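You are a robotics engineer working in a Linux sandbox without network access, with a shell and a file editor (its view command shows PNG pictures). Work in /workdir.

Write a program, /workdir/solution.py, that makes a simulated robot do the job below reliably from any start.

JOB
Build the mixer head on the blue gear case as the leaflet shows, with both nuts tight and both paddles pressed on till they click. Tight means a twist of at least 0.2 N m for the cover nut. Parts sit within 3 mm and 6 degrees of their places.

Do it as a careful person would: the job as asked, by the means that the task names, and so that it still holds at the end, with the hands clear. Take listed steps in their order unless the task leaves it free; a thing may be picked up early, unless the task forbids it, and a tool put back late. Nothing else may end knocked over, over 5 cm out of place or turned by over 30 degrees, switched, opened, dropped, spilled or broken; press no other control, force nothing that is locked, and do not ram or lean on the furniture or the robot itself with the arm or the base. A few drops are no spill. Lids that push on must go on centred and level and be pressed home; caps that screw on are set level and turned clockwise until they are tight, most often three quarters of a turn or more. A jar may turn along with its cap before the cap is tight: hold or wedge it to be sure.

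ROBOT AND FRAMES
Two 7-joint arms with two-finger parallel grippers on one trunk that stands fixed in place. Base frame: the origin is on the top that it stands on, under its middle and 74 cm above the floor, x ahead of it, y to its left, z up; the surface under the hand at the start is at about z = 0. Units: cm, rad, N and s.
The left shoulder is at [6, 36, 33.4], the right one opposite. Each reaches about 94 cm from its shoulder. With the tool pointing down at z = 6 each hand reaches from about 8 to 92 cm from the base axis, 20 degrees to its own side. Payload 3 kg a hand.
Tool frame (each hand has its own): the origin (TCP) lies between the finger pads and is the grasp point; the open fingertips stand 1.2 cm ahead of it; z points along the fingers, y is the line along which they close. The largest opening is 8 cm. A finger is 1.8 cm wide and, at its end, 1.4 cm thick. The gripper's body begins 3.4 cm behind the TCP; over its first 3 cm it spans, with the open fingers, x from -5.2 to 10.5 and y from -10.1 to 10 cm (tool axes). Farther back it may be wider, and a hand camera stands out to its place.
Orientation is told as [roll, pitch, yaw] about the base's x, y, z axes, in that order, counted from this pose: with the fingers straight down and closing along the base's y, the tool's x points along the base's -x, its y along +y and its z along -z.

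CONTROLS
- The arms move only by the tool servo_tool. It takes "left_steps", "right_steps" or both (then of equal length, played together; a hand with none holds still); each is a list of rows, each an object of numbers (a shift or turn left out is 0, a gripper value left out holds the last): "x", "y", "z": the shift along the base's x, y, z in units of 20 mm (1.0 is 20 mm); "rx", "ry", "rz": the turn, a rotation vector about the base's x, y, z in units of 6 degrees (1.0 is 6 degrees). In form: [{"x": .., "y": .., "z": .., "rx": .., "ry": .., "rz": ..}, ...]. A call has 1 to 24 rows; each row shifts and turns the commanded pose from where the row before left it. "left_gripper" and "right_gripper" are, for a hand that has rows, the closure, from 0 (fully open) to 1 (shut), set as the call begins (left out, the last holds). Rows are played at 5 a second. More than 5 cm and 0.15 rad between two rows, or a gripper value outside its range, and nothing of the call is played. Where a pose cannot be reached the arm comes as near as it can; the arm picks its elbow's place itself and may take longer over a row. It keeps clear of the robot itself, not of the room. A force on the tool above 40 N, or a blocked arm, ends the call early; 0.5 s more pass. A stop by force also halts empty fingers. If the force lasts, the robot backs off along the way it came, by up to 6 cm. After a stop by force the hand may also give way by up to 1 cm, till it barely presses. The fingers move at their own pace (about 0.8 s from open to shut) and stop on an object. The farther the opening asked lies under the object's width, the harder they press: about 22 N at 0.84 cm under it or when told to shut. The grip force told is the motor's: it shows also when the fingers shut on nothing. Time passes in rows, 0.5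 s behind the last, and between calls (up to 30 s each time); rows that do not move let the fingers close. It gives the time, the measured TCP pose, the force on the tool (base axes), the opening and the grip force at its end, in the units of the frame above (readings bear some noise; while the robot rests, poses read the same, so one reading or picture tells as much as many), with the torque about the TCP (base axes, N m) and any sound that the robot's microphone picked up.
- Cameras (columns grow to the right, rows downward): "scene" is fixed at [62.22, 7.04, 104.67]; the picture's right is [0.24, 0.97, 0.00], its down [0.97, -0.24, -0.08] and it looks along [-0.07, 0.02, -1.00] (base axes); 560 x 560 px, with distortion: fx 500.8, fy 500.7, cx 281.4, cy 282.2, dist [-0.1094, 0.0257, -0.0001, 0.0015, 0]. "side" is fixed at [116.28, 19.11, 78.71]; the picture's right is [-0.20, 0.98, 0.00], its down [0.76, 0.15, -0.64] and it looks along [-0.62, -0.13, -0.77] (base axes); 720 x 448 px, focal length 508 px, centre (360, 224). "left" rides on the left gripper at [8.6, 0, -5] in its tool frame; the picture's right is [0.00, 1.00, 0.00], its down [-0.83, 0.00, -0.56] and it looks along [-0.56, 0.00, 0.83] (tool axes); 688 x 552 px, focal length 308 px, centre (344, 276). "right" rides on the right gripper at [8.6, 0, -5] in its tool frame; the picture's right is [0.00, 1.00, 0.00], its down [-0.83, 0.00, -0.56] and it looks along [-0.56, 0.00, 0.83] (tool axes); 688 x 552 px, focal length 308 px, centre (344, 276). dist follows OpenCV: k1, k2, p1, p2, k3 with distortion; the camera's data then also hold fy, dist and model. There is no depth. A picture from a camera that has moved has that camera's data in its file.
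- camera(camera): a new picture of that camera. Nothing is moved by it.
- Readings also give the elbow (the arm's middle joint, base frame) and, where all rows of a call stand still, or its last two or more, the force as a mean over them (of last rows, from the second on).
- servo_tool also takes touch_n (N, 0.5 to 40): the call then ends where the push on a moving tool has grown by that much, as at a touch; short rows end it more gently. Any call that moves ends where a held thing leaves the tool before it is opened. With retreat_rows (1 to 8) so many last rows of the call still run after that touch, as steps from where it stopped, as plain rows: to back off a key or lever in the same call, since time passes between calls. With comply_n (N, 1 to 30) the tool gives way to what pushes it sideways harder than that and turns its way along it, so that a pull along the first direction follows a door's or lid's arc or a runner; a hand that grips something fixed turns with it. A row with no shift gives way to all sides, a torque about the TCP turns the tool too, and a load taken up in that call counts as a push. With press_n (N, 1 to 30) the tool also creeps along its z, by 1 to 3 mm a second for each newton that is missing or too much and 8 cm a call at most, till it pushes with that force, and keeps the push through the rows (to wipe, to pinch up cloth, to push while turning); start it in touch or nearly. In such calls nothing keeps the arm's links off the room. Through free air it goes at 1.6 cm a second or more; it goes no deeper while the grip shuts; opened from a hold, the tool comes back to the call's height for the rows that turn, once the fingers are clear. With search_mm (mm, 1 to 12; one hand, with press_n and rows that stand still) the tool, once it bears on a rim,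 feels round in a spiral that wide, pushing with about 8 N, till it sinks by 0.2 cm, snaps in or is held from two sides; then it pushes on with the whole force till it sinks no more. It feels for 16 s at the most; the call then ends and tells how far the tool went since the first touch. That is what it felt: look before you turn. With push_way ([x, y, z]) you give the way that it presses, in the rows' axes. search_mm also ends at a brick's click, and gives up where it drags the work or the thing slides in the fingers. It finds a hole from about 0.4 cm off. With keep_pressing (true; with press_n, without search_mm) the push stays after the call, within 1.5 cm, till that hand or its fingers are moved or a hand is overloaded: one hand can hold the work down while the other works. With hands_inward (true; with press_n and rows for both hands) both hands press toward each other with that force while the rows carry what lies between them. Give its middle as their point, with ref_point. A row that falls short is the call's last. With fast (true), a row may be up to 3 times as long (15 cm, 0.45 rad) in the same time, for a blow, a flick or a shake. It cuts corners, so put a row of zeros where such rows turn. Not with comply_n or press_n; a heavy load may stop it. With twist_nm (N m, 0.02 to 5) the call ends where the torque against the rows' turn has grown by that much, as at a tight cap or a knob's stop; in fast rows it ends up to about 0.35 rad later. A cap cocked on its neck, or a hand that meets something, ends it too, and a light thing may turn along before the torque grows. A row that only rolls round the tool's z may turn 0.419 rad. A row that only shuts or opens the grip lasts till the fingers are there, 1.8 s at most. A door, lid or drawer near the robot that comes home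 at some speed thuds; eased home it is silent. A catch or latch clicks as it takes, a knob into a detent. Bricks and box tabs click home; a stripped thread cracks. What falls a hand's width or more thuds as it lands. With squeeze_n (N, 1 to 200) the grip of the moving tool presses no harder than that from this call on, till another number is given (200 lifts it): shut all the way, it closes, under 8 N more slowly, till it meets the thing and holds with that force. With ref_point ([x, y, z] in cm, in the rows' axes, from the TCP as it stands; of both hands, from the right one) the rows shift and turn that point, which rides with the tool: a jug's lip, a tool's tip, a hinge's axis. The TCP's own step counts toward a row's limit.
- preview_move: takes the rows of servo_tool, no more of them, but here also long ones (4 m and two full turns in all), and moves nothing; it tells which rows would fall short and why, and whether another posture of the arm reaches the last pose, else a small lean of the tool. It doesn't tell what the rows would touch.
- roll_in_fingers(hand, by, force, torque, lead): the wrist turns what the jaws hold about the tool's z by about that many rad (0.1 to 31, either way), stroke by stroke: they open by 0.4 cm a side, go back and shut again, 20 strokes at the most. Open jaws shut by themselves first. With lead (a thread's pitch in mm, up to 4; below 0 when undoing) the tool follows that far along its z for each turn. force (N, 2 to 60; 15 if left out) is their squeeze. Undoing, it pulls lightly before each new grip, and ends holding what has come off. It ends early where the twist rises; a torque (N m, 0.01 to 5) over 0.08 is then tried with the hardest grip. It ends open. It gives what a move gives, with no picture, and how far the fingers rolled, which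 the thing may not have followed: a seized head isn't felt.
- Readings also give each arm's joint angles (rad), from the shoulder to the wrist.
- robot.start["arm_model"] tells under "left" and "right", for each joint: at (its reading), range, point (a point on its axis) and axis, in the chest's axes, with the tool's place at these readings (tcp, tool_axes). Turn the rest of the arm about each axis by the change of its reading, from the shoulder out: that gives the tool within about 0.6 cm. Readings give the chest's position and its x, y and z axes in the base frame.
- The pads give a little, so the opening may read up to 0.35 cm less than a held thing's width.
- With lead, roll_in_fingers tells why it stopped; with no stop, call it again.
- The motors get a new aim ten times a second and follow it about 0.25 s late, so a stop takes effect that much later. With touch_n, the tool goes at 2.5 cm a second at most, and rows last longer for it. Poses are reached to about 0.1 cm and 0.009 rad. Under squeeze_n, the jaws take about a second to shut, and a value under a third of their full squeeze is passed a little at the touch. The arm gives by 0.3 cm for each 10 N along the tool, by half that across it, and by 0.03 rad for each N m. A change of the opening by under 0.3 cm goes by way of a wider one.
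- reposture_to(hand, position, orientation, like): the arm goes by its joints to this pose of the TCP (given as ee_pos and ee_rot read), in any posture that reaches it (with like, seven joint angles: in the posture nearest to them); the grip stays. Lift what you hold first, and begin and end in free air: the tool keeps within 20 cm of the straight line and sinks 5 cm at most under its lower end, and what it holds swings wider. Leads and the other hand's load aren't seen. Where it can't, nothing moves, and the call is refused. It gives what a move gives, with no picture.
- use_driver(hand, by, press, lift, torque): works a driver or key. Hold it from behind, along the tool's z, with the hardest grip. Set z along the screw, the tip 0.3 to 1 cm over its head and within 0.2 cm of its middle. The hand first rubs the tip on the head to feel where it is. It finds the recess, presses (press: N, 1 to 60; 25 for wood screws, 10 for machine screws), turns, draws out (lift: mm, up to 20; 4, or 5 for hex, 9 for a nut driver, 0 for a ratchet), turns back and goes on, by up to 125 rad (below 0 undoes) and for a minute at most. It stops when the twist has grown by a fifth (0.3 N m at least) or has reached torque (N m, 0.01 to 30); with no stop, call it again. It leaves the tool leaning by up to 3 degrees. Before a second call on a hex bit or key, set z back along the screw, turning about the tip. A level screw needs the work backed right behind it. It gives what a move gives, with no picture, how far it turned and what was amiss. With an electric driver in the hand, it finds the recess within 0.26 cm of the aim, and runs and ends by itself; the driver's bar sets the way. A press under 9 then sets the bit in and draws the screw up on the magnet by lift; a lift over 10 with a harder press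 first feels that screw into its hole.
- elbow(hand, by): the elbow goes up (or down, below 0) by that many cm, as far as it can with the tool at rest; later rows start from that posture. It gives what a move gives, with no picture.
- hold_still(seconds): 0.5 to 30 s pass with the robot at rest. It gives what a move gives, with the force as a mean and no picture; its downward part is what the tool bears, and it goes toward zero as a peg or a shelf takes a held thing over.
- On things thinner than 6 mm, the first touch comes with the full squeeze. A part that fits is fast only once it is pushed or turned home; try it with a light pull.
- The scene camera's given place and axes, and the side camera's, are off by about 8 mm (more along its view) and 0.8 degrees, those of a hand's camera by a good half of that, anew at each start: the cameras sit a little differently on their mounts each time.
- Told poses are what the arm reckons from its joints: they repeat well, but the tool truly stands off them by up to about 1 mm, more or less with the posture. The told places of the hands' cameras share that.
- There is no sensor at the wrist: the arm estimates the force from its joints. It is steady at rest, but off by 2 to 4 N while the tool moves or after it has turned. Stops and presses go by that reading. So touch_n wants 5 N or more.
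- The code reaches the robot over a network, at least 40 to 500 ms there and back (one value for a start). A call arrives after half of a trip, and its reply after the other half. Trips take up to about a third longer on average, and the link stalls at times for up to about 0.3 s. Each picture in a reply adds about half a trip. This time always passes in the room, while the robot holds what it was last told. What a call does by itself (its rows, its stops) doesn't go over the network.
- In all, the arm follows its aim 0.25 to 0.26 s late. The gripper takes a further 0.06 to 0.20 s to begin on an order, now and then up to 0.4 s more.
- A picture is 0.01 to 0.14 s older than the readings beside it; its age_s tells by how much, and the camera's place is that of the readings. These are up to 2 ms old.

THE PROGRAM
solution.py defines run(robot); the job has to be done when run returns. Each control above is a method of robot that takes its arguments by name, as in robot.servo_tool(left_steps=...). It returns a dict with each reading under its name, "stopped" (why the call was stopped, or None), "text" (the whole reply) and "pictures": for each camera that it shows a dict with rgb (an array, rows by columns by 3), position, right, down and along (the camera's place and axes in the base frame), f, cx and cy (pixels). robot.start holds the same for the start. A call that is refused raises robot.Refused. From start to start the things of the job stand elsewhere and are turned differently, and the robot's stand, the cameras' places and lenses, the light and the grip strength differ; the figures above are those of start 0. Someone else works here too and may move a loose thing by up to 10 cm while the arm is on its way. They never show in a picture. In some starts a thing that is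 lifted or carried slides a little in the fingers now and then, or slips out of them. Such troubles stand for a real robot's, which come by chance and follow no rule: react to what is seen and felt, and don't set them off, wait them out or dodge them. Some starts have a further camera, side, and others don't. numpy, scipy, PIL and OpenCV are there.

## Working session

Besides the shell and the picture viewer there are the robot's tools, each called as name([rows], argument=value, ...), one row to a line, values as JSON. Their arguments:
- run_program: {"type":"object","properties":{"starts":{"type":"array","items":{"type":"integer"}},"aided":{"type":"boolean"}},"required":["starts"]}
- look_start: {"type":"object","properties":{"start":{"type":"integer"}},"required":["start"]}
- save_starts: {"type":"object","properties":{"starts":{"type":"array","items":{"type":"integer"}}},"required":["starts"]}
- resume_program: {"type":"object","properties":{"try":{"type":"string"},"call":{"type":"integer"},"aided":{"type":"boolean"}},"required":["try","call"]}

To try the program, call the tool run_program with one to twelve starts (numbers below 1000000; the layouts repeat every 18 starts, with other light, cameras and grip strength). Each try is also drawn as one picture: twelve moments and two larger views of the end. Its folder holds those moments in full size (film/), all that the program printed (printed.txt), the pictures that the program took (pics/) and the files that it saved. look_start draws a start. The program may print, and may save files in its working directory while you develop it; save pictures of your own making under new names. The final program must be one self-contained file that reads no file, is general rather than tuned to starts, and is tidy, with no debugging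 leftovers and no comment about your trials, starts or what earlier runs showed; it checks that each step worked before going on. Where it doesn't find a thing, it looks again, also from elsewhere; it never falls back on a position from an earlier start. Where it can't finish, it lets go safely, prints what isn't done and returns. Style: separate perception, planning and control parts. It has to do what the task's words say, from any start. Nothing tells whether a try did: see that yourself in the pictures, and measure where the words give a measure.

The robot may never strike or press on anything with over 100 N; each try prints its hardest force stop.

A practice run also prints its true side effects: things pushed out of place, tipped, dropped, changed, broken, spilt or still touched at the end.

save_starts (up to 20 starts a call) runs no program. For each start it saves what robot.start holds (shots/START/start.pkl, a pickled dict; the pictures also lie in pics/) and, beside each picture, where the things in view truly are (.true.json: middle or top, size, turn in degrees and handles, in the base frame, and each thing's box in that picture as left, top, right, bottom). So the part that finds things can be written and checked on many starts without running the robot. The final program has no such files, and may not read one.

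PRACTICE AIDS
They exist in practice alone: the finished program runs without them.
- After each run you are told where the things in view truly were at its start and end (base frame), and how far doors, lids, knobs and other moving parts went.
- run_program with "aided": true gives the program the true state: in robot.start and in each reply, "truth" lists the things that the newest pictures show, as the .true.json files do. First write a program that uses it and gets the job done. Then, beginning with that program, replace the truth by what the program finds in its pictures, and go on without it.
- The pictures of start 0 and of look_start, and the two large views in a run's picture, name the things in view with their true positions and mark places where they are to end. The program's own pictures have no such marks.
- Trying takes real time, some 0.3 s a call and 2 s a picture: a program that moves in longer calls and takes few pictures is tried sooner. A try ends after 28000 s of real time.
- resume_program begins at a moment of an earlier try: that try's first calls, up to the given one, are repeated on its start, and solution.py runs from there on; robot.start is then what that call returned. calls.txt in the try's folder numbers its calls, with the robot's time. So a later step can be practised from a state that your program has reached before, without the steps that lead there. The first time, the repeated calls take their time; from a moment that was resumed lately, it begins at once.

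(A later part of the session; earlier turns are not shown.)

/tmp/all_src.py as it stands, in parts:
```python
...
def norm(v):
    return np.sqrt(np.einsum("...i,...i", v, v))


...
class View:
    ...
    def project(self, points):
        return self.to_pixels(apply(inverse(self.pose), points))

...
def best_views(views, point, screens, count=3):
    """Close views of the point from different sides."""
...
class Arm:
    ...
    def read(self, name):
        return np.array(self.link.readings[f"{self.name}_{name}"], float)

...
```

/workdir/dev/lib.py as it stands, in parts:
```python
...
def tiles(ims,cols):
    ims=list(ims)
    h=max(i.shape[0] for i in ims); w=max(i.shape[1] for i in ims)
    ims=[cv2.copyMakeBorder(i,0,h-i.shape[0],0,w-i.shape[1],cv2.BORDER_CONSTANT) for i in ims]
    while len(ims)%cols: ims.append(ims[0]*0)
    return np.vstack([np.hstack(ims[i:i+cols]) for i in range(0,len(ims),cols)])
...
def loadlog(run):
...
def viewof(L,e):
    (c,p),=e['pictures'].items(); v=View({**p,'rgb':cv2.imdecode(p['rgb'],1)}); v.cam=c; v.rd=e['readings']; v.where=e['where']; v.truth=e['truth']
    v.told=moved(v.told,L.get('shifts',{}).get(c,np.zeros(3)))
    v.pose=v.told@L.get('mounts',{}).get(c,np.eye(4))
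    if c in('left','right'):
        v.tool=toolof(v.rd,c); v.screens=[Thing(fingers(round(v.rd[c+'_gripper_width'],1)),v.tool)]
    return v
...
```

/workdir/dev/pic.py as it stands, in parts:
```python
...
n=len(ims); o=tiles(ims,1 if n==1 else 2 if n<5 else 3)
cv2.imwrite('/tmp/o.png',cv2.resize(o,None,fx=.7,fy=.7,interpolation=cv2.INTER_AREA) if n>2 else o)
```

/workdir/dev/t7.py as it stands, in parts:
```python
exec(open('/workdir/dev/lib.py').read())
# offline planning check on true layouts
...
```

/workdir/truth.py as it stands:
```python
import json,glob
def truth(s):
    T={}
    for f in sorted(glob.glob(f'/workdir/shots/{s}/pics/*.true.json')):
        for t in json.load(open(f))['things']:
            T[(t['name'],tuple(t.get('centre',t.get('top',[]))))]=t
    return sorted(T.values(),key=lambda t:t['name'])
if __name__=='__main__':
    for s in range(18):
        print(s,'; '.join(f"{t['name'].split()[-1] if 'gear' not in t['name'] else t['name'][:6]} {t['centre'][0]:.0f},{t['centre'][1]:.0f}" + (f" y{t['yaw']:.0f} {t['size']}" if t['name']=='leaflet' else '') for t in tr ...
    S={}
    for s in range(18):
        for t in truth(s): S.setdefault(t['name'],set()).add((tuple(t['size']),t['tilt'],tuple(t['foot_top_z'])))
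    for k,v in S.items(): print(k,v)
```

run_program(starts=[0,7,11,13,16,17,5,2], aided=true)

```text
start 0: the program ran to its end; ended at 631 s after 488 calls; force stops 0; side effects: none; picture: runs/024_start0/film.png
truly, at the start (base frame, cm): sun gear middle [56.6, 16.8, 1.8], turned 18.0 degrees; bronze bush middle [63.0, 18.4, 0.8], turned -138.0 degrees; planet gear middle [77.1, 25.8, 2.8], turned -145.0 degrees; shaft seal middle [36.0, 8.5, 0.5], turned -81.0 degrees; bronze bush middle [67.7, 17.6, 0.8], turned 46.0 degrees; planet gear middle [81.1, 17.3, 2.8], turned 110.0 degrees; shaft seal middle [54.0, -17.9, 0.5], turned -88.0 degrees; sealing ring middle [80.6, 3.0, 0.4], turned -19.0 degrees; gear cover middle [39.8, -3.3, 1.1], turned 180.0 degrees; cover nut middle [54.1, 7.6, 0.9], turned -131.0 degrees; mixing paddle middle [24.5, 13.8, 3.6], turned -143.0 degrees; cover nut middle [31.4, -17.6, 0.9], turned 167.0 degrees; mixing paddle middle [25.6, -2.3, 3.6], turned -2.0 degrees; leaflet middle [63.6, -31.6, 13.3], turned 180.0 degrees
truly, at the end (base frame, cm): sun gear middle [56.6, 16.8, 1.8], turned 18.0 degrees; bronze bush middle [62.2, -2.0, 3.8], turned -53.0 degrees; planet gear middle [77.1, 25.8, 2.8], turned -145.0 degrees; shaft seal middle [36.0, 8.5, 0.5], turned -81.0 degrees; bronze bush middle [54.5, -1.3, 3.9], turned 108.0 degrees; planet gear middle [81.1, 17.3, 2.8], turned 110.0 degrees; shaft seal middle [54.0, -17.9, 0.5], turned -88.0 degrees; sealing ring middle [80.6, 3.0, 0.4], turned -19.0 degrees; gear cover middle [39.8, -3.3, 1.1], turned 180.0 degrees; cover nut middle [54.1, 7.6, 0.9], turned -131.0 degrees; mixing paddle middle [24.5, 13.8, 3.6], turned -143.0 degrees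; cover nut middle [31.4, -17.6, 0.9], turned 167.0 degrees; mixing paddle middle [25.6, -2.3, 3.6], turned -2.0 degrees
Gave up: no bronze bush was found that a hand can take. Not fitted: bronze bush, sun gear, planet gear, planet gear, sealing ring, gear cover, cover nut, cover nut, shaft seal, shaft seal, mixing paddle, mixing paddle.
calls 488 clock 631.3 real 764 in calls 598 cpu 97 MB 420

start 7: the program ran to its end; ended at 922 s after 686 calls; force stops 1, the hardest at 40 N; side effects: none; picture: runs/024_start7/film.png
truly, at the start (base frame, cm): sun gear middle [48.4, -14.4, 1.8], turned -168.0 degrees; bronze bush middle [34.4, 8.7, 0.8], turned 21.0 degrees; planet gear middle [44.0, -25.4, 2.8], turned -43.0 degrees; shaft seal middle [68.1, -22.0, 0.5], turned 55.0 degrees; bronze bush middle [42.1, 14.9, 0.8], turned 66.0 degrees; planet gear middle [32.1, -4.9, 2.8], turned 11.0 degrees; shaft seal middle [60.7, -15.7, 0.5], turned 8.0 degrees; sealing ring middle [17.6, 11.0, 0.4], turned -48.0 degrees; gear cover middle [68.4, 11.1, 1.1], turned 128.0 degrees; cover nut middle [52.8, -8.8, 0.9], turned -168.0 degrees; mixing paddle middle [55.0, -15.9, 3.6], turned -116.0 degrees; cover nut middle [68.0, -1.8, 0.9], turned -32.0 degrees; mixing paddle middle [77.9, -15.5, 3.6], turned -29.0 degrees; leaflet middle [54.9, 33.4, 13.3], turned 0.0 degrees
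truly, at the end (base frame, cm): sun gear middle [51.0, 2.0, 5.1], turned -180.0 degrees; bronze bush middle [54.2, 2.0, 3.8], turned -13.0 degrees; planet gear middle [54.2, 2.0, 6.1], turned -79.0 degrees; shaft seal middle [68.1, -22.0, 0.5], turned 55.0 degrees; bronze bush middle [47.8, 2.0, 3.8], turned 43.0 degrees; planet gear middle [67.4, 1.0, 1.4], turned 128.0 degrees; shaft seal middle [60.7, -15.7, 0.5], turned 8.0 degrees; sealing ring middle [17.6, 11.0, 0.4], turned -48.0 degrees; gear cover middle [68.4, 11.1, 1.1], turned 128.0 degrees; cover nut middle [52.8, -8.8, 0.9], turned -168.0 degrees; mixing paddle middle [55.0, -15.9, 3.6], turned -116.0 degrees; cover nut middle [69.9, -3.8, 0.9], turned -66.0 degrees; mixing paddle middle [77.9, -15.5, 3.6], turned -29.0 degrees
Gave up: no planet gear was found that a hand can take. Not fitted: planet gear, sealing ring, gear cover, cover nut, cover nut, shaft seal, shaft seal, mixing paddle, mixing paddle.
calls 686 clock 922.4 real 1334 in calls 827 cpu 305 MB 319

start 11: the program ran to its end; ended at 897 s after 497 calls; force stops 0; side effects: none; picture: runs/024_start11/film.png
truly, at the start (base frame, cm): sun gear middle [24.1, -12.1, 1.8], turned 80.0 degrees; bronze bush middle [39.6, -8.9, 0.8], turned -61.0 degrees; planet gear middle [9.2, -3.2, 2.8], turned -73.0 degrees; shaft seal middle [38.1, 4.3, 0.5], turned -55.0 degrees; bronze bush middle [7.5, -9.1, 0.8], turned 150.0 degrees; planet gear middle [33.4, -14.6, 2.8], turned -150.0 degrees; shaft seal middle [55.6, -16.5, 0.5], turned -98.0 degrees; sealing ring middle [24.3, 12.4, 0.4], turned -80.0 degrees; gear cover middle [69.5, 10.2, 1.1], turned -150.0 degrees; cover nut middle [55.8, 18.2, 0.9],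 turned -2.0 degrees; mixing paddle middle [67.8, -13.1, 3.6], turned 41.0 degrees; cover nut middle [82.6, -11.6, 0.9], turned -67.0 degrees; mixing paddle middle [82.3, 11.4, 3.6], turned -120.0 degrees; leaflet middle [59.9, 33.3, 13.3], turned -1.0 degrees
truly, at the end (base frame, cm): sun gear middle [24.1, -12.1, 1.8], turned 80.0 degrees; bronze bush middle [38.5, -6.8, 0.9], turned 107.0 degrees; planet gear middle [9.2, -3.2, 2.8], turned -73.0 degrees; shaft seal middle [38.1, 4.3, 0.5], turned -55.0 degrees; bronze bush middle [54.2, 2.0, 3.8], turned -52.0 degrees; planet gear middle [33.4, -14.6, 2.8], turned -150.0 degrees; shaft seal middle [55.6, -16.5, 0.5], turned -98.0 degrees; sealing ring middle [24.3, 12.4, 0.4], turned -80.0 degrees; gear cover middle [69.5, 10.2, 1.1], turned -150.0 degrees; cover nut middle [55.8, 18.2, 0.9], turned -2.0 degrees; mixing paddle middle [67.8, -13.1, 3.6], turned 41.0 degrees; cover nut middle [82.6, -11.6, 0.9], turned -67.0 degrees; mixing paddle middle [82.3, 11.4, 3.6], turned -120.0 degrees
Gave up: no bronze bush was found that a hand can take. Not fitted: bronze bush, sun gear, planet gear, planet gear, sealing ring, gear cover, cover nut, cover nut, shaft seal, shaft seal, mixing paddle, mixing paddle.
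calls 497 clock 896.6 real 1102 in calls 753 cpu 171 MB 586

start 13: the program ran to its end; ended at 1236 s after 637 calls; force stops 0; side effects: none; picture: runs/024_start13/film.png
truly, at the start (base frame, cm): sun gear middle [16.9, 0.4, 1.8], turned -138.0 degrees; bronze bush middle [41.9, -11.6, 0.8], turned -8.0 degrees; planet gear middle [46.6, -18.3, 2.8], turned 9.0 degrees; shaft seal middle [42.0, 16.4, 0.5], turned 46.0 degrees; bronze bush middle [27.2, 9.2, 0.8], turned 39.0 degrees; planet gear middle [23.6, 2.1, 2.8], turned 29.0 degrees; shaft seal middle [71.7, -24.0, 0.5], turned -119.0 degrees; sealing ring middle [9.5, 13.2, 0.4], turned -80.0 degrees; gear cover middle [60.5, 6.0, 1.1], turned 132.0 degrees; cover nut middle [57.3, -22.0, 0.9], turned -92.0 degrees; mixing paddle middle [53.9, -11.7, 3.6], turned 169.0 degrees; cover nut middle [47.5, 16.7, 0.9], turned 59.0 degrees; mixing paddle middle [82.7, 8.2, 3.6], turned -20.0 degrees; leaflet middle [45.3, 30.9, 13.3], turned -3.0 degrees
truly, at the end (base frame, cm): sun gear middle [41.0, 2.0, 5.1], turned -90.0 degrees; bronze bush middle [37.8, 2.0, 3.8], turned 35.0 degrees; planet gear middle [54.1, -14.2, 1.3], turned -94.0 degrees; shaft seal middle [42.0, 16.4, 0.5], turned 46.0 degrees; bronze bush middle [44.2, 2.0, 3.8], turned 110.0 degrees; planet gear middle [44.1, 2.0, 6.1], turned 56.0 degrees; shaft seal middle [71.7, -24.0, 0.5], turned -119.0 degrees; sealing ring middle [9.5, 13.2, 0.4], turned -80.0 degrees; gear cover middle [60.5, 6.0, 1.1], turned 132.0 degrees; cover nut middle [57.3, -22.0, 0.9], turned -92.0 degrees; mixing paddle middle [54.2, -5.7, 0.9], turned 164.0 degrees; cover nut middle [47.5, 16.7, 0.9], turned 59.0 degrees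; mixing paddle middle [82.7, 8.2, 3.6], turned -20.0 degrees
Gave up: no planet gear was found that a hand can take. Not fitted: planet gear, sealing ring, gear cover, cover nut, cover nut, shaft seal, shaft seal, mixing paddle, mixing paddle.
calls 637 clock 1236.1 real 1913 in calls 1019 cpu 665 MB 578

start 16: the program ran to its end; ended at 1934 s after 880 calls; force stops 0; side effects: none; picture: runs/024_start16/film.png
truly, at the start (base frame, cm): sun gear middle [55.9, -12.9, 1.8], turned 20.0 degrees; bronze bush middle [50.7, 13.6, 0.8], turned -169.0 degrees; planet gear middle [41.9, -2.5, 2.8], turned 73.0 degrees; shaft seal middle [82.8, -16.9, 0.5], turned -10.0 degrees; bronze bush middle [46.9, -14.4, 0.8], turned -176.0 degrees; planet gear middle [23.9, -14.8, 2.8], turned 75.0 degrees; shaft seal middle [84.9, -22.6, 0.5], turned -133.0 degrees; sealing ring middle [20.0, -2.8, 0.4], turned 1.0 degrees; gear cover middle [71.4, -13.1, 1.1], turned -96.0 degrees; cover nut middle [63.4, 15.0, 0.9], turned -92.0 degrees; mixing paddle middle [84.9, 8.5, 3.6], turned -155.0 degrees; cover nut middle [68.8, -1.8, 0.9], turned 161.0 degrees; mixing paddle middle [72.9, 16.2, 3.6], turned -27.0 degrees; leaflet middle [52.5, 31.2, 13.3], turned 2.0 degrees
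truly, at the end (base frame, cm): sun gear middle [55.6, -1.7, 7.7], turned -11.0 degrees; bronze bush middle [52.8, 2.0, 3.8], turned 107.0 degrees; planet gear middle [41.9, -2.5, 2.8], turned 73.0 degrees; shaft seal middle [82.8, -16.9, 0.5], turned -10.0 degrees; bronze bush middle [59.2, 2.0, 3.8], turned -176.0 degrees; planet gear middle [23.9, -14.8, 2.8], turned 75.0 degrees; shaft seal middle [84.9, -22.6, 0.5], turned -133.0 degrees; sealing ring middle [20.0, -2.8, 0.4], turned 1.0 degrees; gear cover middle [71.4, -13.1, 1.1], turned -96.0 degrees; cover nut middle [63.4, 15.0, 0.9], turned -92.0 degrees; mixing paddle middle [84.9, 8.5, 3.6], turned -155.0 degrees; cover nut middle [68.8, -1.8, 0.9], turned 161.0 degrees; mixing paddle middle [72.9, 16.2, 3.6], turned -27.0 degrees
Gave up: no sun gear was found that a hand can take. Not fitted: sun gear, planet gear, planet gear, sealing ring, gear cover, cover nut, cover nut, shaft seal, shaft seal, mixing paddle, mixing paddle.
calls 880 clock 1934.1 real 2541 in calls 1440 cpu 901 MB 523

start 17: the program ran to its end; ended at 1989 s after 902 calls; force stops 0; side effects: none; picture: runs/024_start17/film.png
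truly, at the start (base frame, cm): sun gear middle [88.2, 5.8, 1.8], turned 159.0 degrees; bronze bush middle [78.8, 9.6, 0.8], turned -35.0 degrees; planet gear middle [74.8, 1.5, 2.8], turned 11.0 degrees; shaft seal middle [31.4, 10.0, 0.5], turned 89.0 degrees; bronze bush middle [76.4, 17.4, 0.8], turned -38.0 degrees; planet gear middle [66.8, -16.1, 2.8], turned -66.0 degrees; shaft seal middle [14.7, 6.5, 0.5], turned 103.0 degrees; sealing ring middle [87.2, -8.4, 0.4], turned 170.0 degrees; gear cover middle [40.7, -8.3, 1.1], turned -111.0 degrees; cover nut middle [47.9, 7.6, 0.9], turned -166.0 degrees; mixing paddle middle [23.7, 13.1, 3.6], turned 162.0 degrees; cover nut middle [54.1, 12.7, 0.9], turned -83.0 degrees; mixing paddle middle [39.3, 8.0, 3.6], turned 165.0 degrees; leaflet middle [54.4, -31.4, 13.3], turned 177.0 degrees
truly, at the end (base frame, cm): sun gear middle [59.0, -2.0, 5.1], turned -90.0 degrees; bronze bush middle [62.2, -2.0, 3.8], turned -57.0 degrees; planet gear middle [62.2, -2.1, 6.1], turned 34.0 degrees; shaft seal middle [62.2, -2.0, 6.3], turned 84.0 degrees; bronze bush middle [55.8, -2.0, 3.8], turned -113.0 degrees; planet gear middle [55.9, -2.1, 6.1], turned 11.0 degrees; shaft seal middle [55.9, -2.1, 6.3], turned 125.0 degrees; sealing ring middle [59.0, -2.0, 4.6], turned 167.0 degrees; gear cover middle [59.1, -2.1, 6.1], turned 180.0 degrees; cover nut middle [59.0, 2.4, 6.7], turned 58.0 degrees; mixing paddle middle [34.5, 1.5, 2.3], turned 180.0 degrees; cover nut middle [59.0, -6.4, 6.7], turned 21.0 degrees; mixing paddle middle [62.2, -2.1, 10.8], turned -168.0 degrees
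Gave up: the mixing paddle isn't where it was. Not fitted: mixing paddle.
calls 902 clock 1988.7 real 2571 in calls 1775 cpu 667 MB 541

start 5: the program ran to its end; ended at 676 s after 316 calls; force stops 0; side effects: none; picture: runs/024_start5/film.png
truly, at the start (base frame, cm): sun gear middle [31.9, -11.2, 1.8], turned -18.0 degrees; bronze bush middle [40.8, -12.4, 0.8], turned 46.0 degrees; planet gear middle [7.6, -4.9, 2.8], turned 111.0 degrees; shaft seal middle [75.4, -11.9, 0.5], turned -140.0 degrees; bronze bush middle [21.8, -15.6, 0.8], turned -157.0 degrees; planet gear middle [25.3, -9.9, 2.8], turned 70.0 degrees; shaft seal middle [46.9, -17.2, 0.5], turned -39.0 degrees; sealing ring middle [15.6, 13.8, 0.4], turned -156.0 degrees; gear cover middle [62.9, 2.9, 1.1], turned 48.0 degrees; cover nut middle [38.6, -17.4, 0.9], turned 91.0 degrees; mixing paddle middle [86.0, 5.1, 3.6], turned -84.0 degrees; cover nut middle [65.1, -16.0, 0.9], turned 92.0 degrees; mixing paddle middle [57.1, -11.0, 3.6], turned -132.0 degrees; leaflet middle [48.9, 31.1, 13.3], turned -5.0 degrees; paddle holder middle [81.0, 0.0, 1.2], turned 0.0 degrees
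truly, at the end (base frame, cm): sun gear middle [31.9, -11.2, 1.8], turned -18.0 degrees; bronze bush middle [49.2, 2.0, 3.8], turned 11.0 degrees; planet gear middle [7.6, -4.9, 2.8], turned 111.0 degrees; shaft seal middle [75.4, -11.9, 0.5], turned -140.0 degrees; bronze bush middle [34.8, 5.2, 0.8], turned -86.0 degrees; planet gear middle [25.3, -9.9, 2.8], turned 70.0 degrees; shaft seal middle [46.9, -17.2, 0.5], turned -39.0 degrees; sealing ring middle [15.6, 13.8, 0.4], turned -156.0 degrees; gear cover middle [62.9, 2.9, 1.1], turned 48.0 degrees; cover nut middle [38.6, -17.4, 0.9], turned 91.0 degrees; mixing paddle middle [86.0, 5.1, 3.6], turned -84.0 degrees; cover nut middle [65.1, -16.0, 0.9], turned 92.0 degrees; mixing paddle middle [57.1, -11.0, 3.6], turned -132.0 degrees
Gave up: the fingers didn't close on the bronze bush as they should. Not fitted: bronze bush, sun gear, planet gear, planet gear, sealing ring, gear cover, cover nut, cover nut, shaft seal, shaft seal, mixing paddle, mixing paddle.
calls 316 clock 675.5 real 931 in calls 519 cpu 213 MB 424

start 2: the program ran to its end; ended at 1296 s after 683 calls; force stops 0; side effects: none; picture: runs/024_start2/film.png
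truly, at the start (base frame, cm): sun gear middle [30.4, -6.0, 1.8], turned 127.0 degrees; bronze bush middle [19.7, -24.3, 0.8], turned 140.0 degrees; planet gear middle [8.2, -7.1, 2.8], turned 161.0 degrees; shaft seal middle [68.0, -20.5, 0.5], turned 148.0 degrees; bronze bush middle [19.6, 1.8, 0.8], turned -89.0 degrees; planet gear middle [20.9, -3.8, 2.8], turned -35.0 degrees; shaft seal middle [57.3, -13.4, 0.5], turned 161.0 degrees; sealing ring middle [7.8, 20.5, 0.4], turned 118.0 degrees; gear cover middle [59.2, 3.5, 1.1], turned -7.0 degrees; cover nut middle [66.0, -10.5, 0.9], turned 3.0 degrees; mixing paddle middle [53.4, -9.7, 3.6], turned -154.0 degrees; cover nut middle [56.2, 14.6, 0.9], turned 162.0 degrees; mixing paddle middle [47.9, -16.8, 3.6], turned 113.0 degrees; leaflet middle [43.6, 28.8, 13.3], turned 3.0 degrees; paddle holder middle [76.0, 0.0, 1.2], turned 0.0 degrees
truly, at the end (base frame, cm): sun gear middle [41.0, 2.0, 5.1], turned 0.0 degrees; planet gear middle [37.8, 1.9, 6.1], turned -146.0 degrees; shaft seal middle [44.2, 2.0, 6.3], turned 83.0 degrees; bronze bush middle [44.2, 2.0, 3.8], turned -45.0 degrees; planet gear middle [44.2, 1.9, 6.1], turned 13.0 degrees; shaft seal middle [37.8, 2.0, 6.3], turned 161.0 degrees; sealing ring middle [41.0, 2.0, 4.6], turned 69.0 degrees; gear cover middle [41.1, 1.9, 6.1], turned 0.0 degrees; cover nut middle [41.0, 6.4, 6.7], turned 177.0 degrees; mixing paddle middle [37.8, 1.9, 10.8], turned -168.0 degrees; cover nut middle [41.0, -2.4, 6.7], turned -88.0 degrees; mixing paddle middle [44.2, 1.9, 10.8], turned -168.0 degrees
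The mixer head is built.
calls 683 clock 1295.8 real 1759 in calls 1370 cpu 200 MB 397
```

```bash
cd /workdir; for s in 0 7 11 13; do echo == $s; grep -E "INJECT|SETBACK|searched|PLAN.*[0-9]$|FITTED" runs/024_start$s/notes.txt | grep -v "injected drop" | cut -c1-130 | head -24; done
```

```text
== 0
#103 158s INJECT bronze bush [62.75 12.53  7.9 ]
#118 176s searched [62.47  3.87  7.83] missing [] [62.73 11.5   0.76] 0.0
#136 205s FITTED bronze bush
#147 220s INJECT bronze bush [60.29  5.42 10.31]
#165 241s searched [56.4  -1.23 10.31] missing [] [54.51 -1.24  3.99] 1.87
#165 241s SETBACK no bronze bush was found that a hand can take
#189 268s searched None missing [] [54.47 -1.25  3.94] 1.88
#189 268s SETBACK no bronze bush was found that a hand can take
#245 344s searched None missing [] [54.57 -1.23  3.95] 1.89
#245 344s SETBACK no bronze bush was found that a hand can take
#269 373s searched None missing [] [54.6  -1.24  3.87] 1.88
#269 373s SETBACK no bronze bush was found that a hand can take
#293 400s searched None missing [] [54.58 -1.26  3.88] 1.88
#293 400s SETBACK no bronze bush was found that a hand can take
#317 428s searched None missing [] [54.61 -1.25  3.98] 1.89
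#317 428s SETBACK no bronze bush was found that a hand can take
#341 455s searched None missing [] [54.59 -1.26  3.9 ] 1.88
#341 455s SETBACK no bronze bush was found that a hand can take
#365 482s searched None missing [] [54.6  -1.26  3.92] 1.88
#365 482s SETBACK no bronze bush was found that a hand can take
#389 510s searched None missing [] [54.61 -1.24  3.95] 1.88
#389 510s SETBACK no bronze bush was found that a hand can take
#413 538s searched None missing [] [54.57 -1.25  3.89] 1.84
#413 538s SETBACK no bronze bush was found that a hand can take
== 7
#109 173s searched [34.48  8.81  0.76] missing [] [35.07 15.74  0.76] 0.0
#109 173s SETBACK the bronze bush isn't where it was
#116 185s SETBACK the right arm didn't get through (stopped in row 1 (right hand): the force on the tool passed its limit at 40 N 
#125 195s SETBACK the fingers didn't close on the bronze bush as they should
#139 221s INJECT bronze bush [48.11  8.43 10.3 ]
#159 256s searched [51.77  4.65 10.34] missing ['bronze bush'] [35.15 15.69  0.76] 0.0
#183 284s searched None missing [] [42.47 21.43  0.76] 0.0
#204 316s FITTED bronze bush
#204 316s SETBACK no bronze bush was found that a hand can take
#228 345s searched None missing [] [42.42 21.21  0.76] 0.0
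#228 345s PLAN bronze bush [42.42 21.21  0.76] left yaw 4.71 lean 0.79 cost 8.1 0.0
#255 387s INJECT bronze bush [39.02 10.3   6.89]
#270 403s searched [40.81  8.61  7.45] missing [] [38.96 10.33  0.76] 0.0
#291 437s FITTED bronze bush
#310 462s FITTED sun gear
#321 483s INJECT planet gear [51.61  1.17  9.52]
#339 502s searched [54.2   1.99  9.56] missing [] [67.44  1.02  1.29] 1.78
#358 559s FITTED planet gear
#358 559s SETBACK no planet gear was found that a hand can take
#383 584s searched None missing [] [67.33  1.03  1.34] 1.79
#383 584s SETBACK no planet gear was found that a hand can take
#408 612s searched None missing [] [67.36  1.08  1.36] 1.8
#408 612s SETBACK no planet gear was found that a hand can take
#433 639s searched None missing [] [67.34  1.05  1.39] 1.79
== 11
#102 212s INJECT bronze bush [39.65 -8.67  4.45]
#114 230s searched [39.63 -8.66 10.42] missing [] [38.49 -6.78  0.97] 1.9
#114 230s PLAN bronze bush [ 7.53 -9.02  0.76] right yaw 1.96 lean -0.35 cost 4.4 0.0
#163 347s FITTED bronze bush
#163 347s SETBACK no bronze bush was found that a hand can take
#188 387s searched None missing [] [38.52 -6.7   0.94] 1.89
#188 387s SETBACK no bronze bush was found that a hand can take
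#213 427s searched None missing [] [38.55 -6.67  0.93] 1.89
#213 427s SETBACK no bronze bush was found that a hand can take
#238 466s searched None missing [] [38.53 -6.68  0.97] 1.89
#238 466s SETBACK no bronze bush was found that a hand can take
#263 506s searched None missing [] [38.52 -6.69  0.97] 1.9
#263 506s SETBACK no bronze bush was found that a hand can take
#288 547s searched None missing [] [38.54 -6.69  0.96] 1.89
#288 547s SETBACK no bronze bush was found that a hand can take
#316 597s searched None missing [] [38.54 -6.7   0.94] 1.89
#316 597s SETBACK no bronze bush was found that a hand can take
#341 638s searched None missing [] [38.54 -6.72  0.95] 1.89
#341 638s SETBACK no bronze bush was found that a hand can take
#366 676s searched None missing [] [38.52 -6.7   0.94] 1.89
#366 676s SETBACK no bronze bush was found that a hand can take
#391 716s searched None missing [] [38.54 -6.7   0.95] 1.89
#391 716s SETBACK no bronze bush was found that a hand can take
#416 757s searched None missing [] [38.53 -6.73  0.94] 1.94
== 13
#112 200s FITTED bronze bush
#124 217s INJECT bronze bush [ 41.79 -11.61   9.51]
#136 229s searched [41.16 -9.37 10.39] missing [] [ 41.7  -11.47   0.76] 0.0
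#154 256s FITTED bronze bush
#172 282s searched [16.67  0.36  1.85] missing [] [ 8.91 -5.95  1.85] 0.0
#172 282s SETBACK the sun gear isn't where it was
#172 282s PLAN sun gear [ 8.91 -5.95  1.85] left yaw 0.00 lean 0.61 cost 5.0 0.0
#216 361s FITTED sun gear
#227 379s INJECT planet gear [45.01 -5.42  7.36]
#248 432s searched [44.32  0.2   9.01] missing ['planet gear'] [40.87  1.96  5.15] 0.0
#273 492s searched None missing [] [ 53.94 -14.26   1.46] 1.82
#294 554s FITTED planet gear
#294 554s SETBACK no planet gear was found that a hand can take
#319 586s searched None missing [] [ 54.   -14.29   1.56] 1.86
#319 586s SETBACK no planet gear was found that a hand can take
#344 642s searched None missing [] [ 53.9  -14.24   1.42] 1.86
#344 642s SETBACK no planet gear was found that a hand can take
#369 699s searched None missing [] [ 53.95 -14.26   1.4 ] 1.8
#369 699s SETBACK no planet gear was found that a hand can take
#422 826s searched None missing [] [ 54.02 -14.19   1.29] 1.8
#422 826s SETBACK no planet gear was found that a hand can take
#447 884s searched None missing [] [ 53.91 -14.21   1.35] 1.79
#447 884s SETBACK no planet gear was found that a hand can take
#472 915s searched None missing [] [ 53.95 -14.19   1.42] 1.79
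```

```bash
cd /workdir && for s in 16 17 5 2; do echo == $s; grep -E "INJECT|SETBACK|searched|PLAN.*[0-9]$" runs/024_start$s/notes.txt | grep -v "injected drop" | cut -c1-130 | head -$([ $s = 17 ] && echo 40 || echo 16); done
```

```text
== 16
#117 188s INJECT bronze bush [50.69 13.59  7.89]
#130 204s searched [51.38  9.78  7.81] missing [] [51.04 11.8   0.76] 0.0
#165 268s INJECT sun gear [56.05 -2.98  9.35]
#187 317s searched [56.    2.08  9.41] missing ['sun gear'] [52.82  2.06  3.75] 0.0
#241 431s searched None missing ['sun gear'] [52.82  2.06  3.75] 0.0
#241 431s SETBACK no sun gear was found that a hand can take
#294 551s searched None missing ['sun gear'] [52.82  2.06  3.75] 0.0
#294 551s SETBACK no sun gear was found that a hand can take
#347 674s searched None missing ['sun gear'] [52.82  2.06  3.75] 0.0
#347 674s SETBACK no sun gear was found that a hand can take
#400 790s searched None missing ['sun gear'] [52.82  2.06  3.75] 0.0
#400 790s SETBACK no sun gear was found that a hand can take
#453 916s searched None missing ['sun gear'] [52.82  2.06  3.75] 0.0
#453 916s SETBACK no sun gear was found that a hand can take
#506 1036s searched None missing ['sun gear'] [52.82  2.06  3.75] 0.0
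#506 1036s SETBACK no sun gear was found that a hand can take
== 17
#102 174s INJECT bronze bush [78.76  9.67  5.66]
#114 186s searched [78.15  9.21  7.87] missing [] [78.84  9.63  0.76] 0.0
#150 242s PLAN sun gear [88.27  5.83  1.85] left yaw 2.75 lean 0.61 cost 6.0 0.0
#179 297s INJECT sun gear [70.23  6.96  9.27]
#189 312s searched [63.5   1.57  9.29] missing [] [69.46  6.38  1.85] 0.0
#247 412s PLAN sealing ring [87.25 -8.37  0.4 ] right yaw 2.36 lean 0.44 cost 2.9 0.0
#277 461s INJECT sealing ring [83.04 -6.14  2.06]
#289 476s searched [83.05 -6.09  8.28] missing [] [82.93 -6.12  0.4 ] 0.0
#319 524s INJECT gear cover [40.78 -8.4   9.8 ]
#329 537s searched [44.88 -6.97 10.27] missing [] [40.98 -8.22  1.12] 0.0
#530 934s INJECT shaft seal [45.54  4.37 11.15]
#545 951s searched [53.89  1.21 11.49] missing [] [49.02  2.76  0.45] 0.0
#563 978s PLAN shaft seal [14.71  6.48  0.45] right yaw 3.34 lean -0.26 cost 4.1 0.0
#629 1100s INJECT mixing paddle [50.88  0.23 10.93]
#641 1114s searched [55.89 -2.02 12.56] missing [] [64.78  4.02  1.9 ] 1.59
#641 1114s PLAN mixing paddle [64.78  4.02  1.9 ] left yaw -1.56 lean -0.35 cost 34.9 1.59
#653 1161s searched [64.78  4.02  1.9 ] missing [] [67.61  0.71  3.62] 0.26
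#653 1161s SETBACK the mixing paddle isn't where it was
#653 1161s PLAN mixing paddle [67.61  0.71  3.62] left yaw -1.57 lean -0.35 cost 4.8 0.26
#670 1245s searched [67.61  0.71  3.62] missing ['mixing paddle'] [62.27 -2.05 10.81] 0.0
#670 1245s SETBACK the mixing paddle isn't where it was
#694 1308s searched None missing [] [ 76.46 -36.73   3.61] 0.0
#694 1308s SETBACK no mixing paddle was found that a hand can take
#719 1357s searched None missing [] [ 43.4  -19.37   2.97] 2.41
#719 1357s PLAN mixing paddle [ 43.4  -19.37   2.97] right yaw 1.52 lean 0.35 cost 39.0 2.41
#730 1410s searched [ 43.4  -19.37   2.97] missing [] [ 56.51 -20.62   3.28] 2.63
#730 1410s SETBACK the mixing paddle isn't where it was
#730 1410s PLAN mixing paddle [ 56.51 -20.62   3.28] right yaw 1.54 lean 0.52 cost 57.4 2.63
#743 1468s searched [ 56.51 -20.62   3.28] missing ['mixing paddle'] [62.27 -2.05 10.81] 0.0
#743 1468s SETBACK the mixing paddle isn't where it was
#768 1522s searched None missing [] [ 59.35 -19.81   3.4 ] 0.74
#768 1522s PLAN mixing paddle [ 59.35 -19.81   3.4 ] left yaw -1.61 lean 0.00 cost 4.9 0.74
#779 1566s searched [ 58.15 -20.05   3.4 ] missing [] [ 43.88 -20.27   3.34] 2.77
#779 1566s SETBACK the mixing paddle isn't where it was
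#779 1566s PLAN mixing paddle [ 43.88 -20.27   3.34] left yaw -1.63 lean -0.79 cost 38.0 2.77
#788 1607s searched [ 43.88 -20.27   3.34] missing [] [53.35 -9.82  3.61] 0.0
#788 1607s SETBACK the mixing paddle isn't where it was
#797 1627s searched [53.35 -9.82  3.61] missing [] [ 43.93 -20.34   3.58] 2.81
#797 1627s SETBACK the mixing paddle isn't where it was
#797 1627s PLAN mixing paddle [ 43.93 -20.34   3.58] left yaw -1.67 lean -0.79 cost 36.6 2.81
== 5
#116 214s INJECT bronze bush [ 28.17 -10.37   7.89]
#129 233s searched [34.49 -5.    7.88] missing [] [ 28.75 -10.03   0.76] 0.0
#129 233s PLAN bronze bush [ 28.75 -10.03   0.76] left yaw 6.09 lean 0.17 cost 5.6 0.0
#157 277s SETBACK the bronze bush has slipped out of the fingers
#168 292s searched [42.84  1.98  7.4 ] missing [] [36.84  5.46  0.8 ] 1.89
#168 292s PLAN bronze bush [36.84  5.46  0.8 ] left yaw -2.80 lean 0.79 cost 12.5 1.89
#179 316s SETBACK the left arm didn't get through (stopped in row 1 (left hand): the held thing left the tool; the commanded pose 
#191 335s searched [37.31  5.65  3.38] missing [] [34.82  5.    0.62] 3.13
#191 335s PLAN bronze bush [34.82  5.    0.62] left yaw 3.14 lean 0.61 cost 34.6 3.13
#201 364s SETBACK the fingers didn't close on the bronze bush as they should
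#201 364s PLAN bronze bush [34.53  5.06  0.62] right yaw 6.09 lean -0.26 cost 35.3 3.13
#217 404s SETBACK the fingers didn't close on the bronze bush as they should
#217 404s PLAN bronze bush [34.81  5.08  0.62] right yaw 3.34 lean 0.70 cost 38.2 3.13
#227 430s SETBACK the fingers didn't close on the bronze bush as they should
#227 430s PLAN bronze bush [34.63  5.13  0.62] left yaw 3.73 lean 0.79 cost 39.8 3.13
#241 470s SETBACK the fingers didn't close on the bronze bush as they should
== 2
#100 199s INJECT bronze bush [27.78  1.92  7.81]
#113 219s searched [35.99  1.95  7.83] missing [] [29.45  1.92  0.76] 0.0
#133 252s PLAN bronze bush [ 19.6  -24.32   0.76] right yaw 0.79 lean 0.70 cost 4.1 0.0
#167 309s searched [ 24.99 -22.     0.76] missing [] [ 22.4  -16.61   0.76] 0.0
#167 309s SETBACK the bronze bush isn't where it was
#237 441s PLAN planet gear [ 8.09 -7.09  2.75] left yaw 5.89 lean 0.61 cost 4.0 0.0
#273 515s PLAN sealing ring [ 7.79 20.48  0.4 ] left yaw 4.32 lean 0.61 cost 5.2 0.0
#284 535s SETBACK the left arm didn't get through (stopped in row 8 (left hand): the held thing left the tool; the commanded pose 
#295 549s searched [16.32  8.82  1.95] missing [] [10.62 16.88  0.4 ] 0.0
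#329 607s INJECT gear cover [59.17  3.47  4.06]
#338 622s searched [59.22  3.53  9.81] missing [] [59.11  3.47  1.12] 0.0
#534 1017s PLAN shaft seal [ 57.43 -13.49   0.45] right yaw 2.75 lean -0.35 cost 2.5 0.0
#584 1101s INJECT mixing paddle [51.88 -7.86  6.18]
#597 1123s searched [47.27 -1.96  9.62] missing [] [51.76 -7.71  3.61] 0.0
#627 1174s INJECT mixing paddle [49.51 -6.22 19.07]
#642 1193s searched [42.51 -1.33 19.05] missing [] [ 53.59 -13.51   0.84] 1.72
```

```bash
cd /workdir && cat > dev/near.py <<'E'
exec(open('/workdir/dev/lib.py').read())
# near.py RUN a b x,y,z ... : best views of a point among calls a..b
ims=[]; A=sys.argv[1:]
for run,a,b,pt in zip(*[iter(A)]*4):
    L=loadlog(run); p=np.array(eval(pt),float); V=[viewof(L,e) for e in L['log'][int(a)-1:int(b)] if e['pictures']]
    for v in (best_views(V,p,[],2)+V[-1:]*2)[:2]:
        c=v.project(p); r=int(308*9/norm(v.eye-p)); im=cv2.getRectSubPix(v.rgb,(2*r,2*r),tuple(c))[::-1,::-1,::-1]
        im=cv2.resize(im,(330,330),interpolation=cv2.INTER_CUBIC); cv2.putText(im,run,(5,15),0,.5,(0,0,255),1); ims.append(im)
cv2.imwrite('/tmp/o.png',tiles(ims,4))
E
python3 dev/near.py 024_start0 150 190 54.5,-1.3,3.9 024_start7 325 340 67.4,1,1 024_start11 104 114 38.5,-6.8,1 024_start13 250 273 54,-11,1 024_start16 170 187 55.6,-1.7,7 024_start17 632 641 64,4,2 024_start5 158 168 36.8,5.4,1 024_start5 180 191 34.8,5,1
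```

```text
(no output)
```

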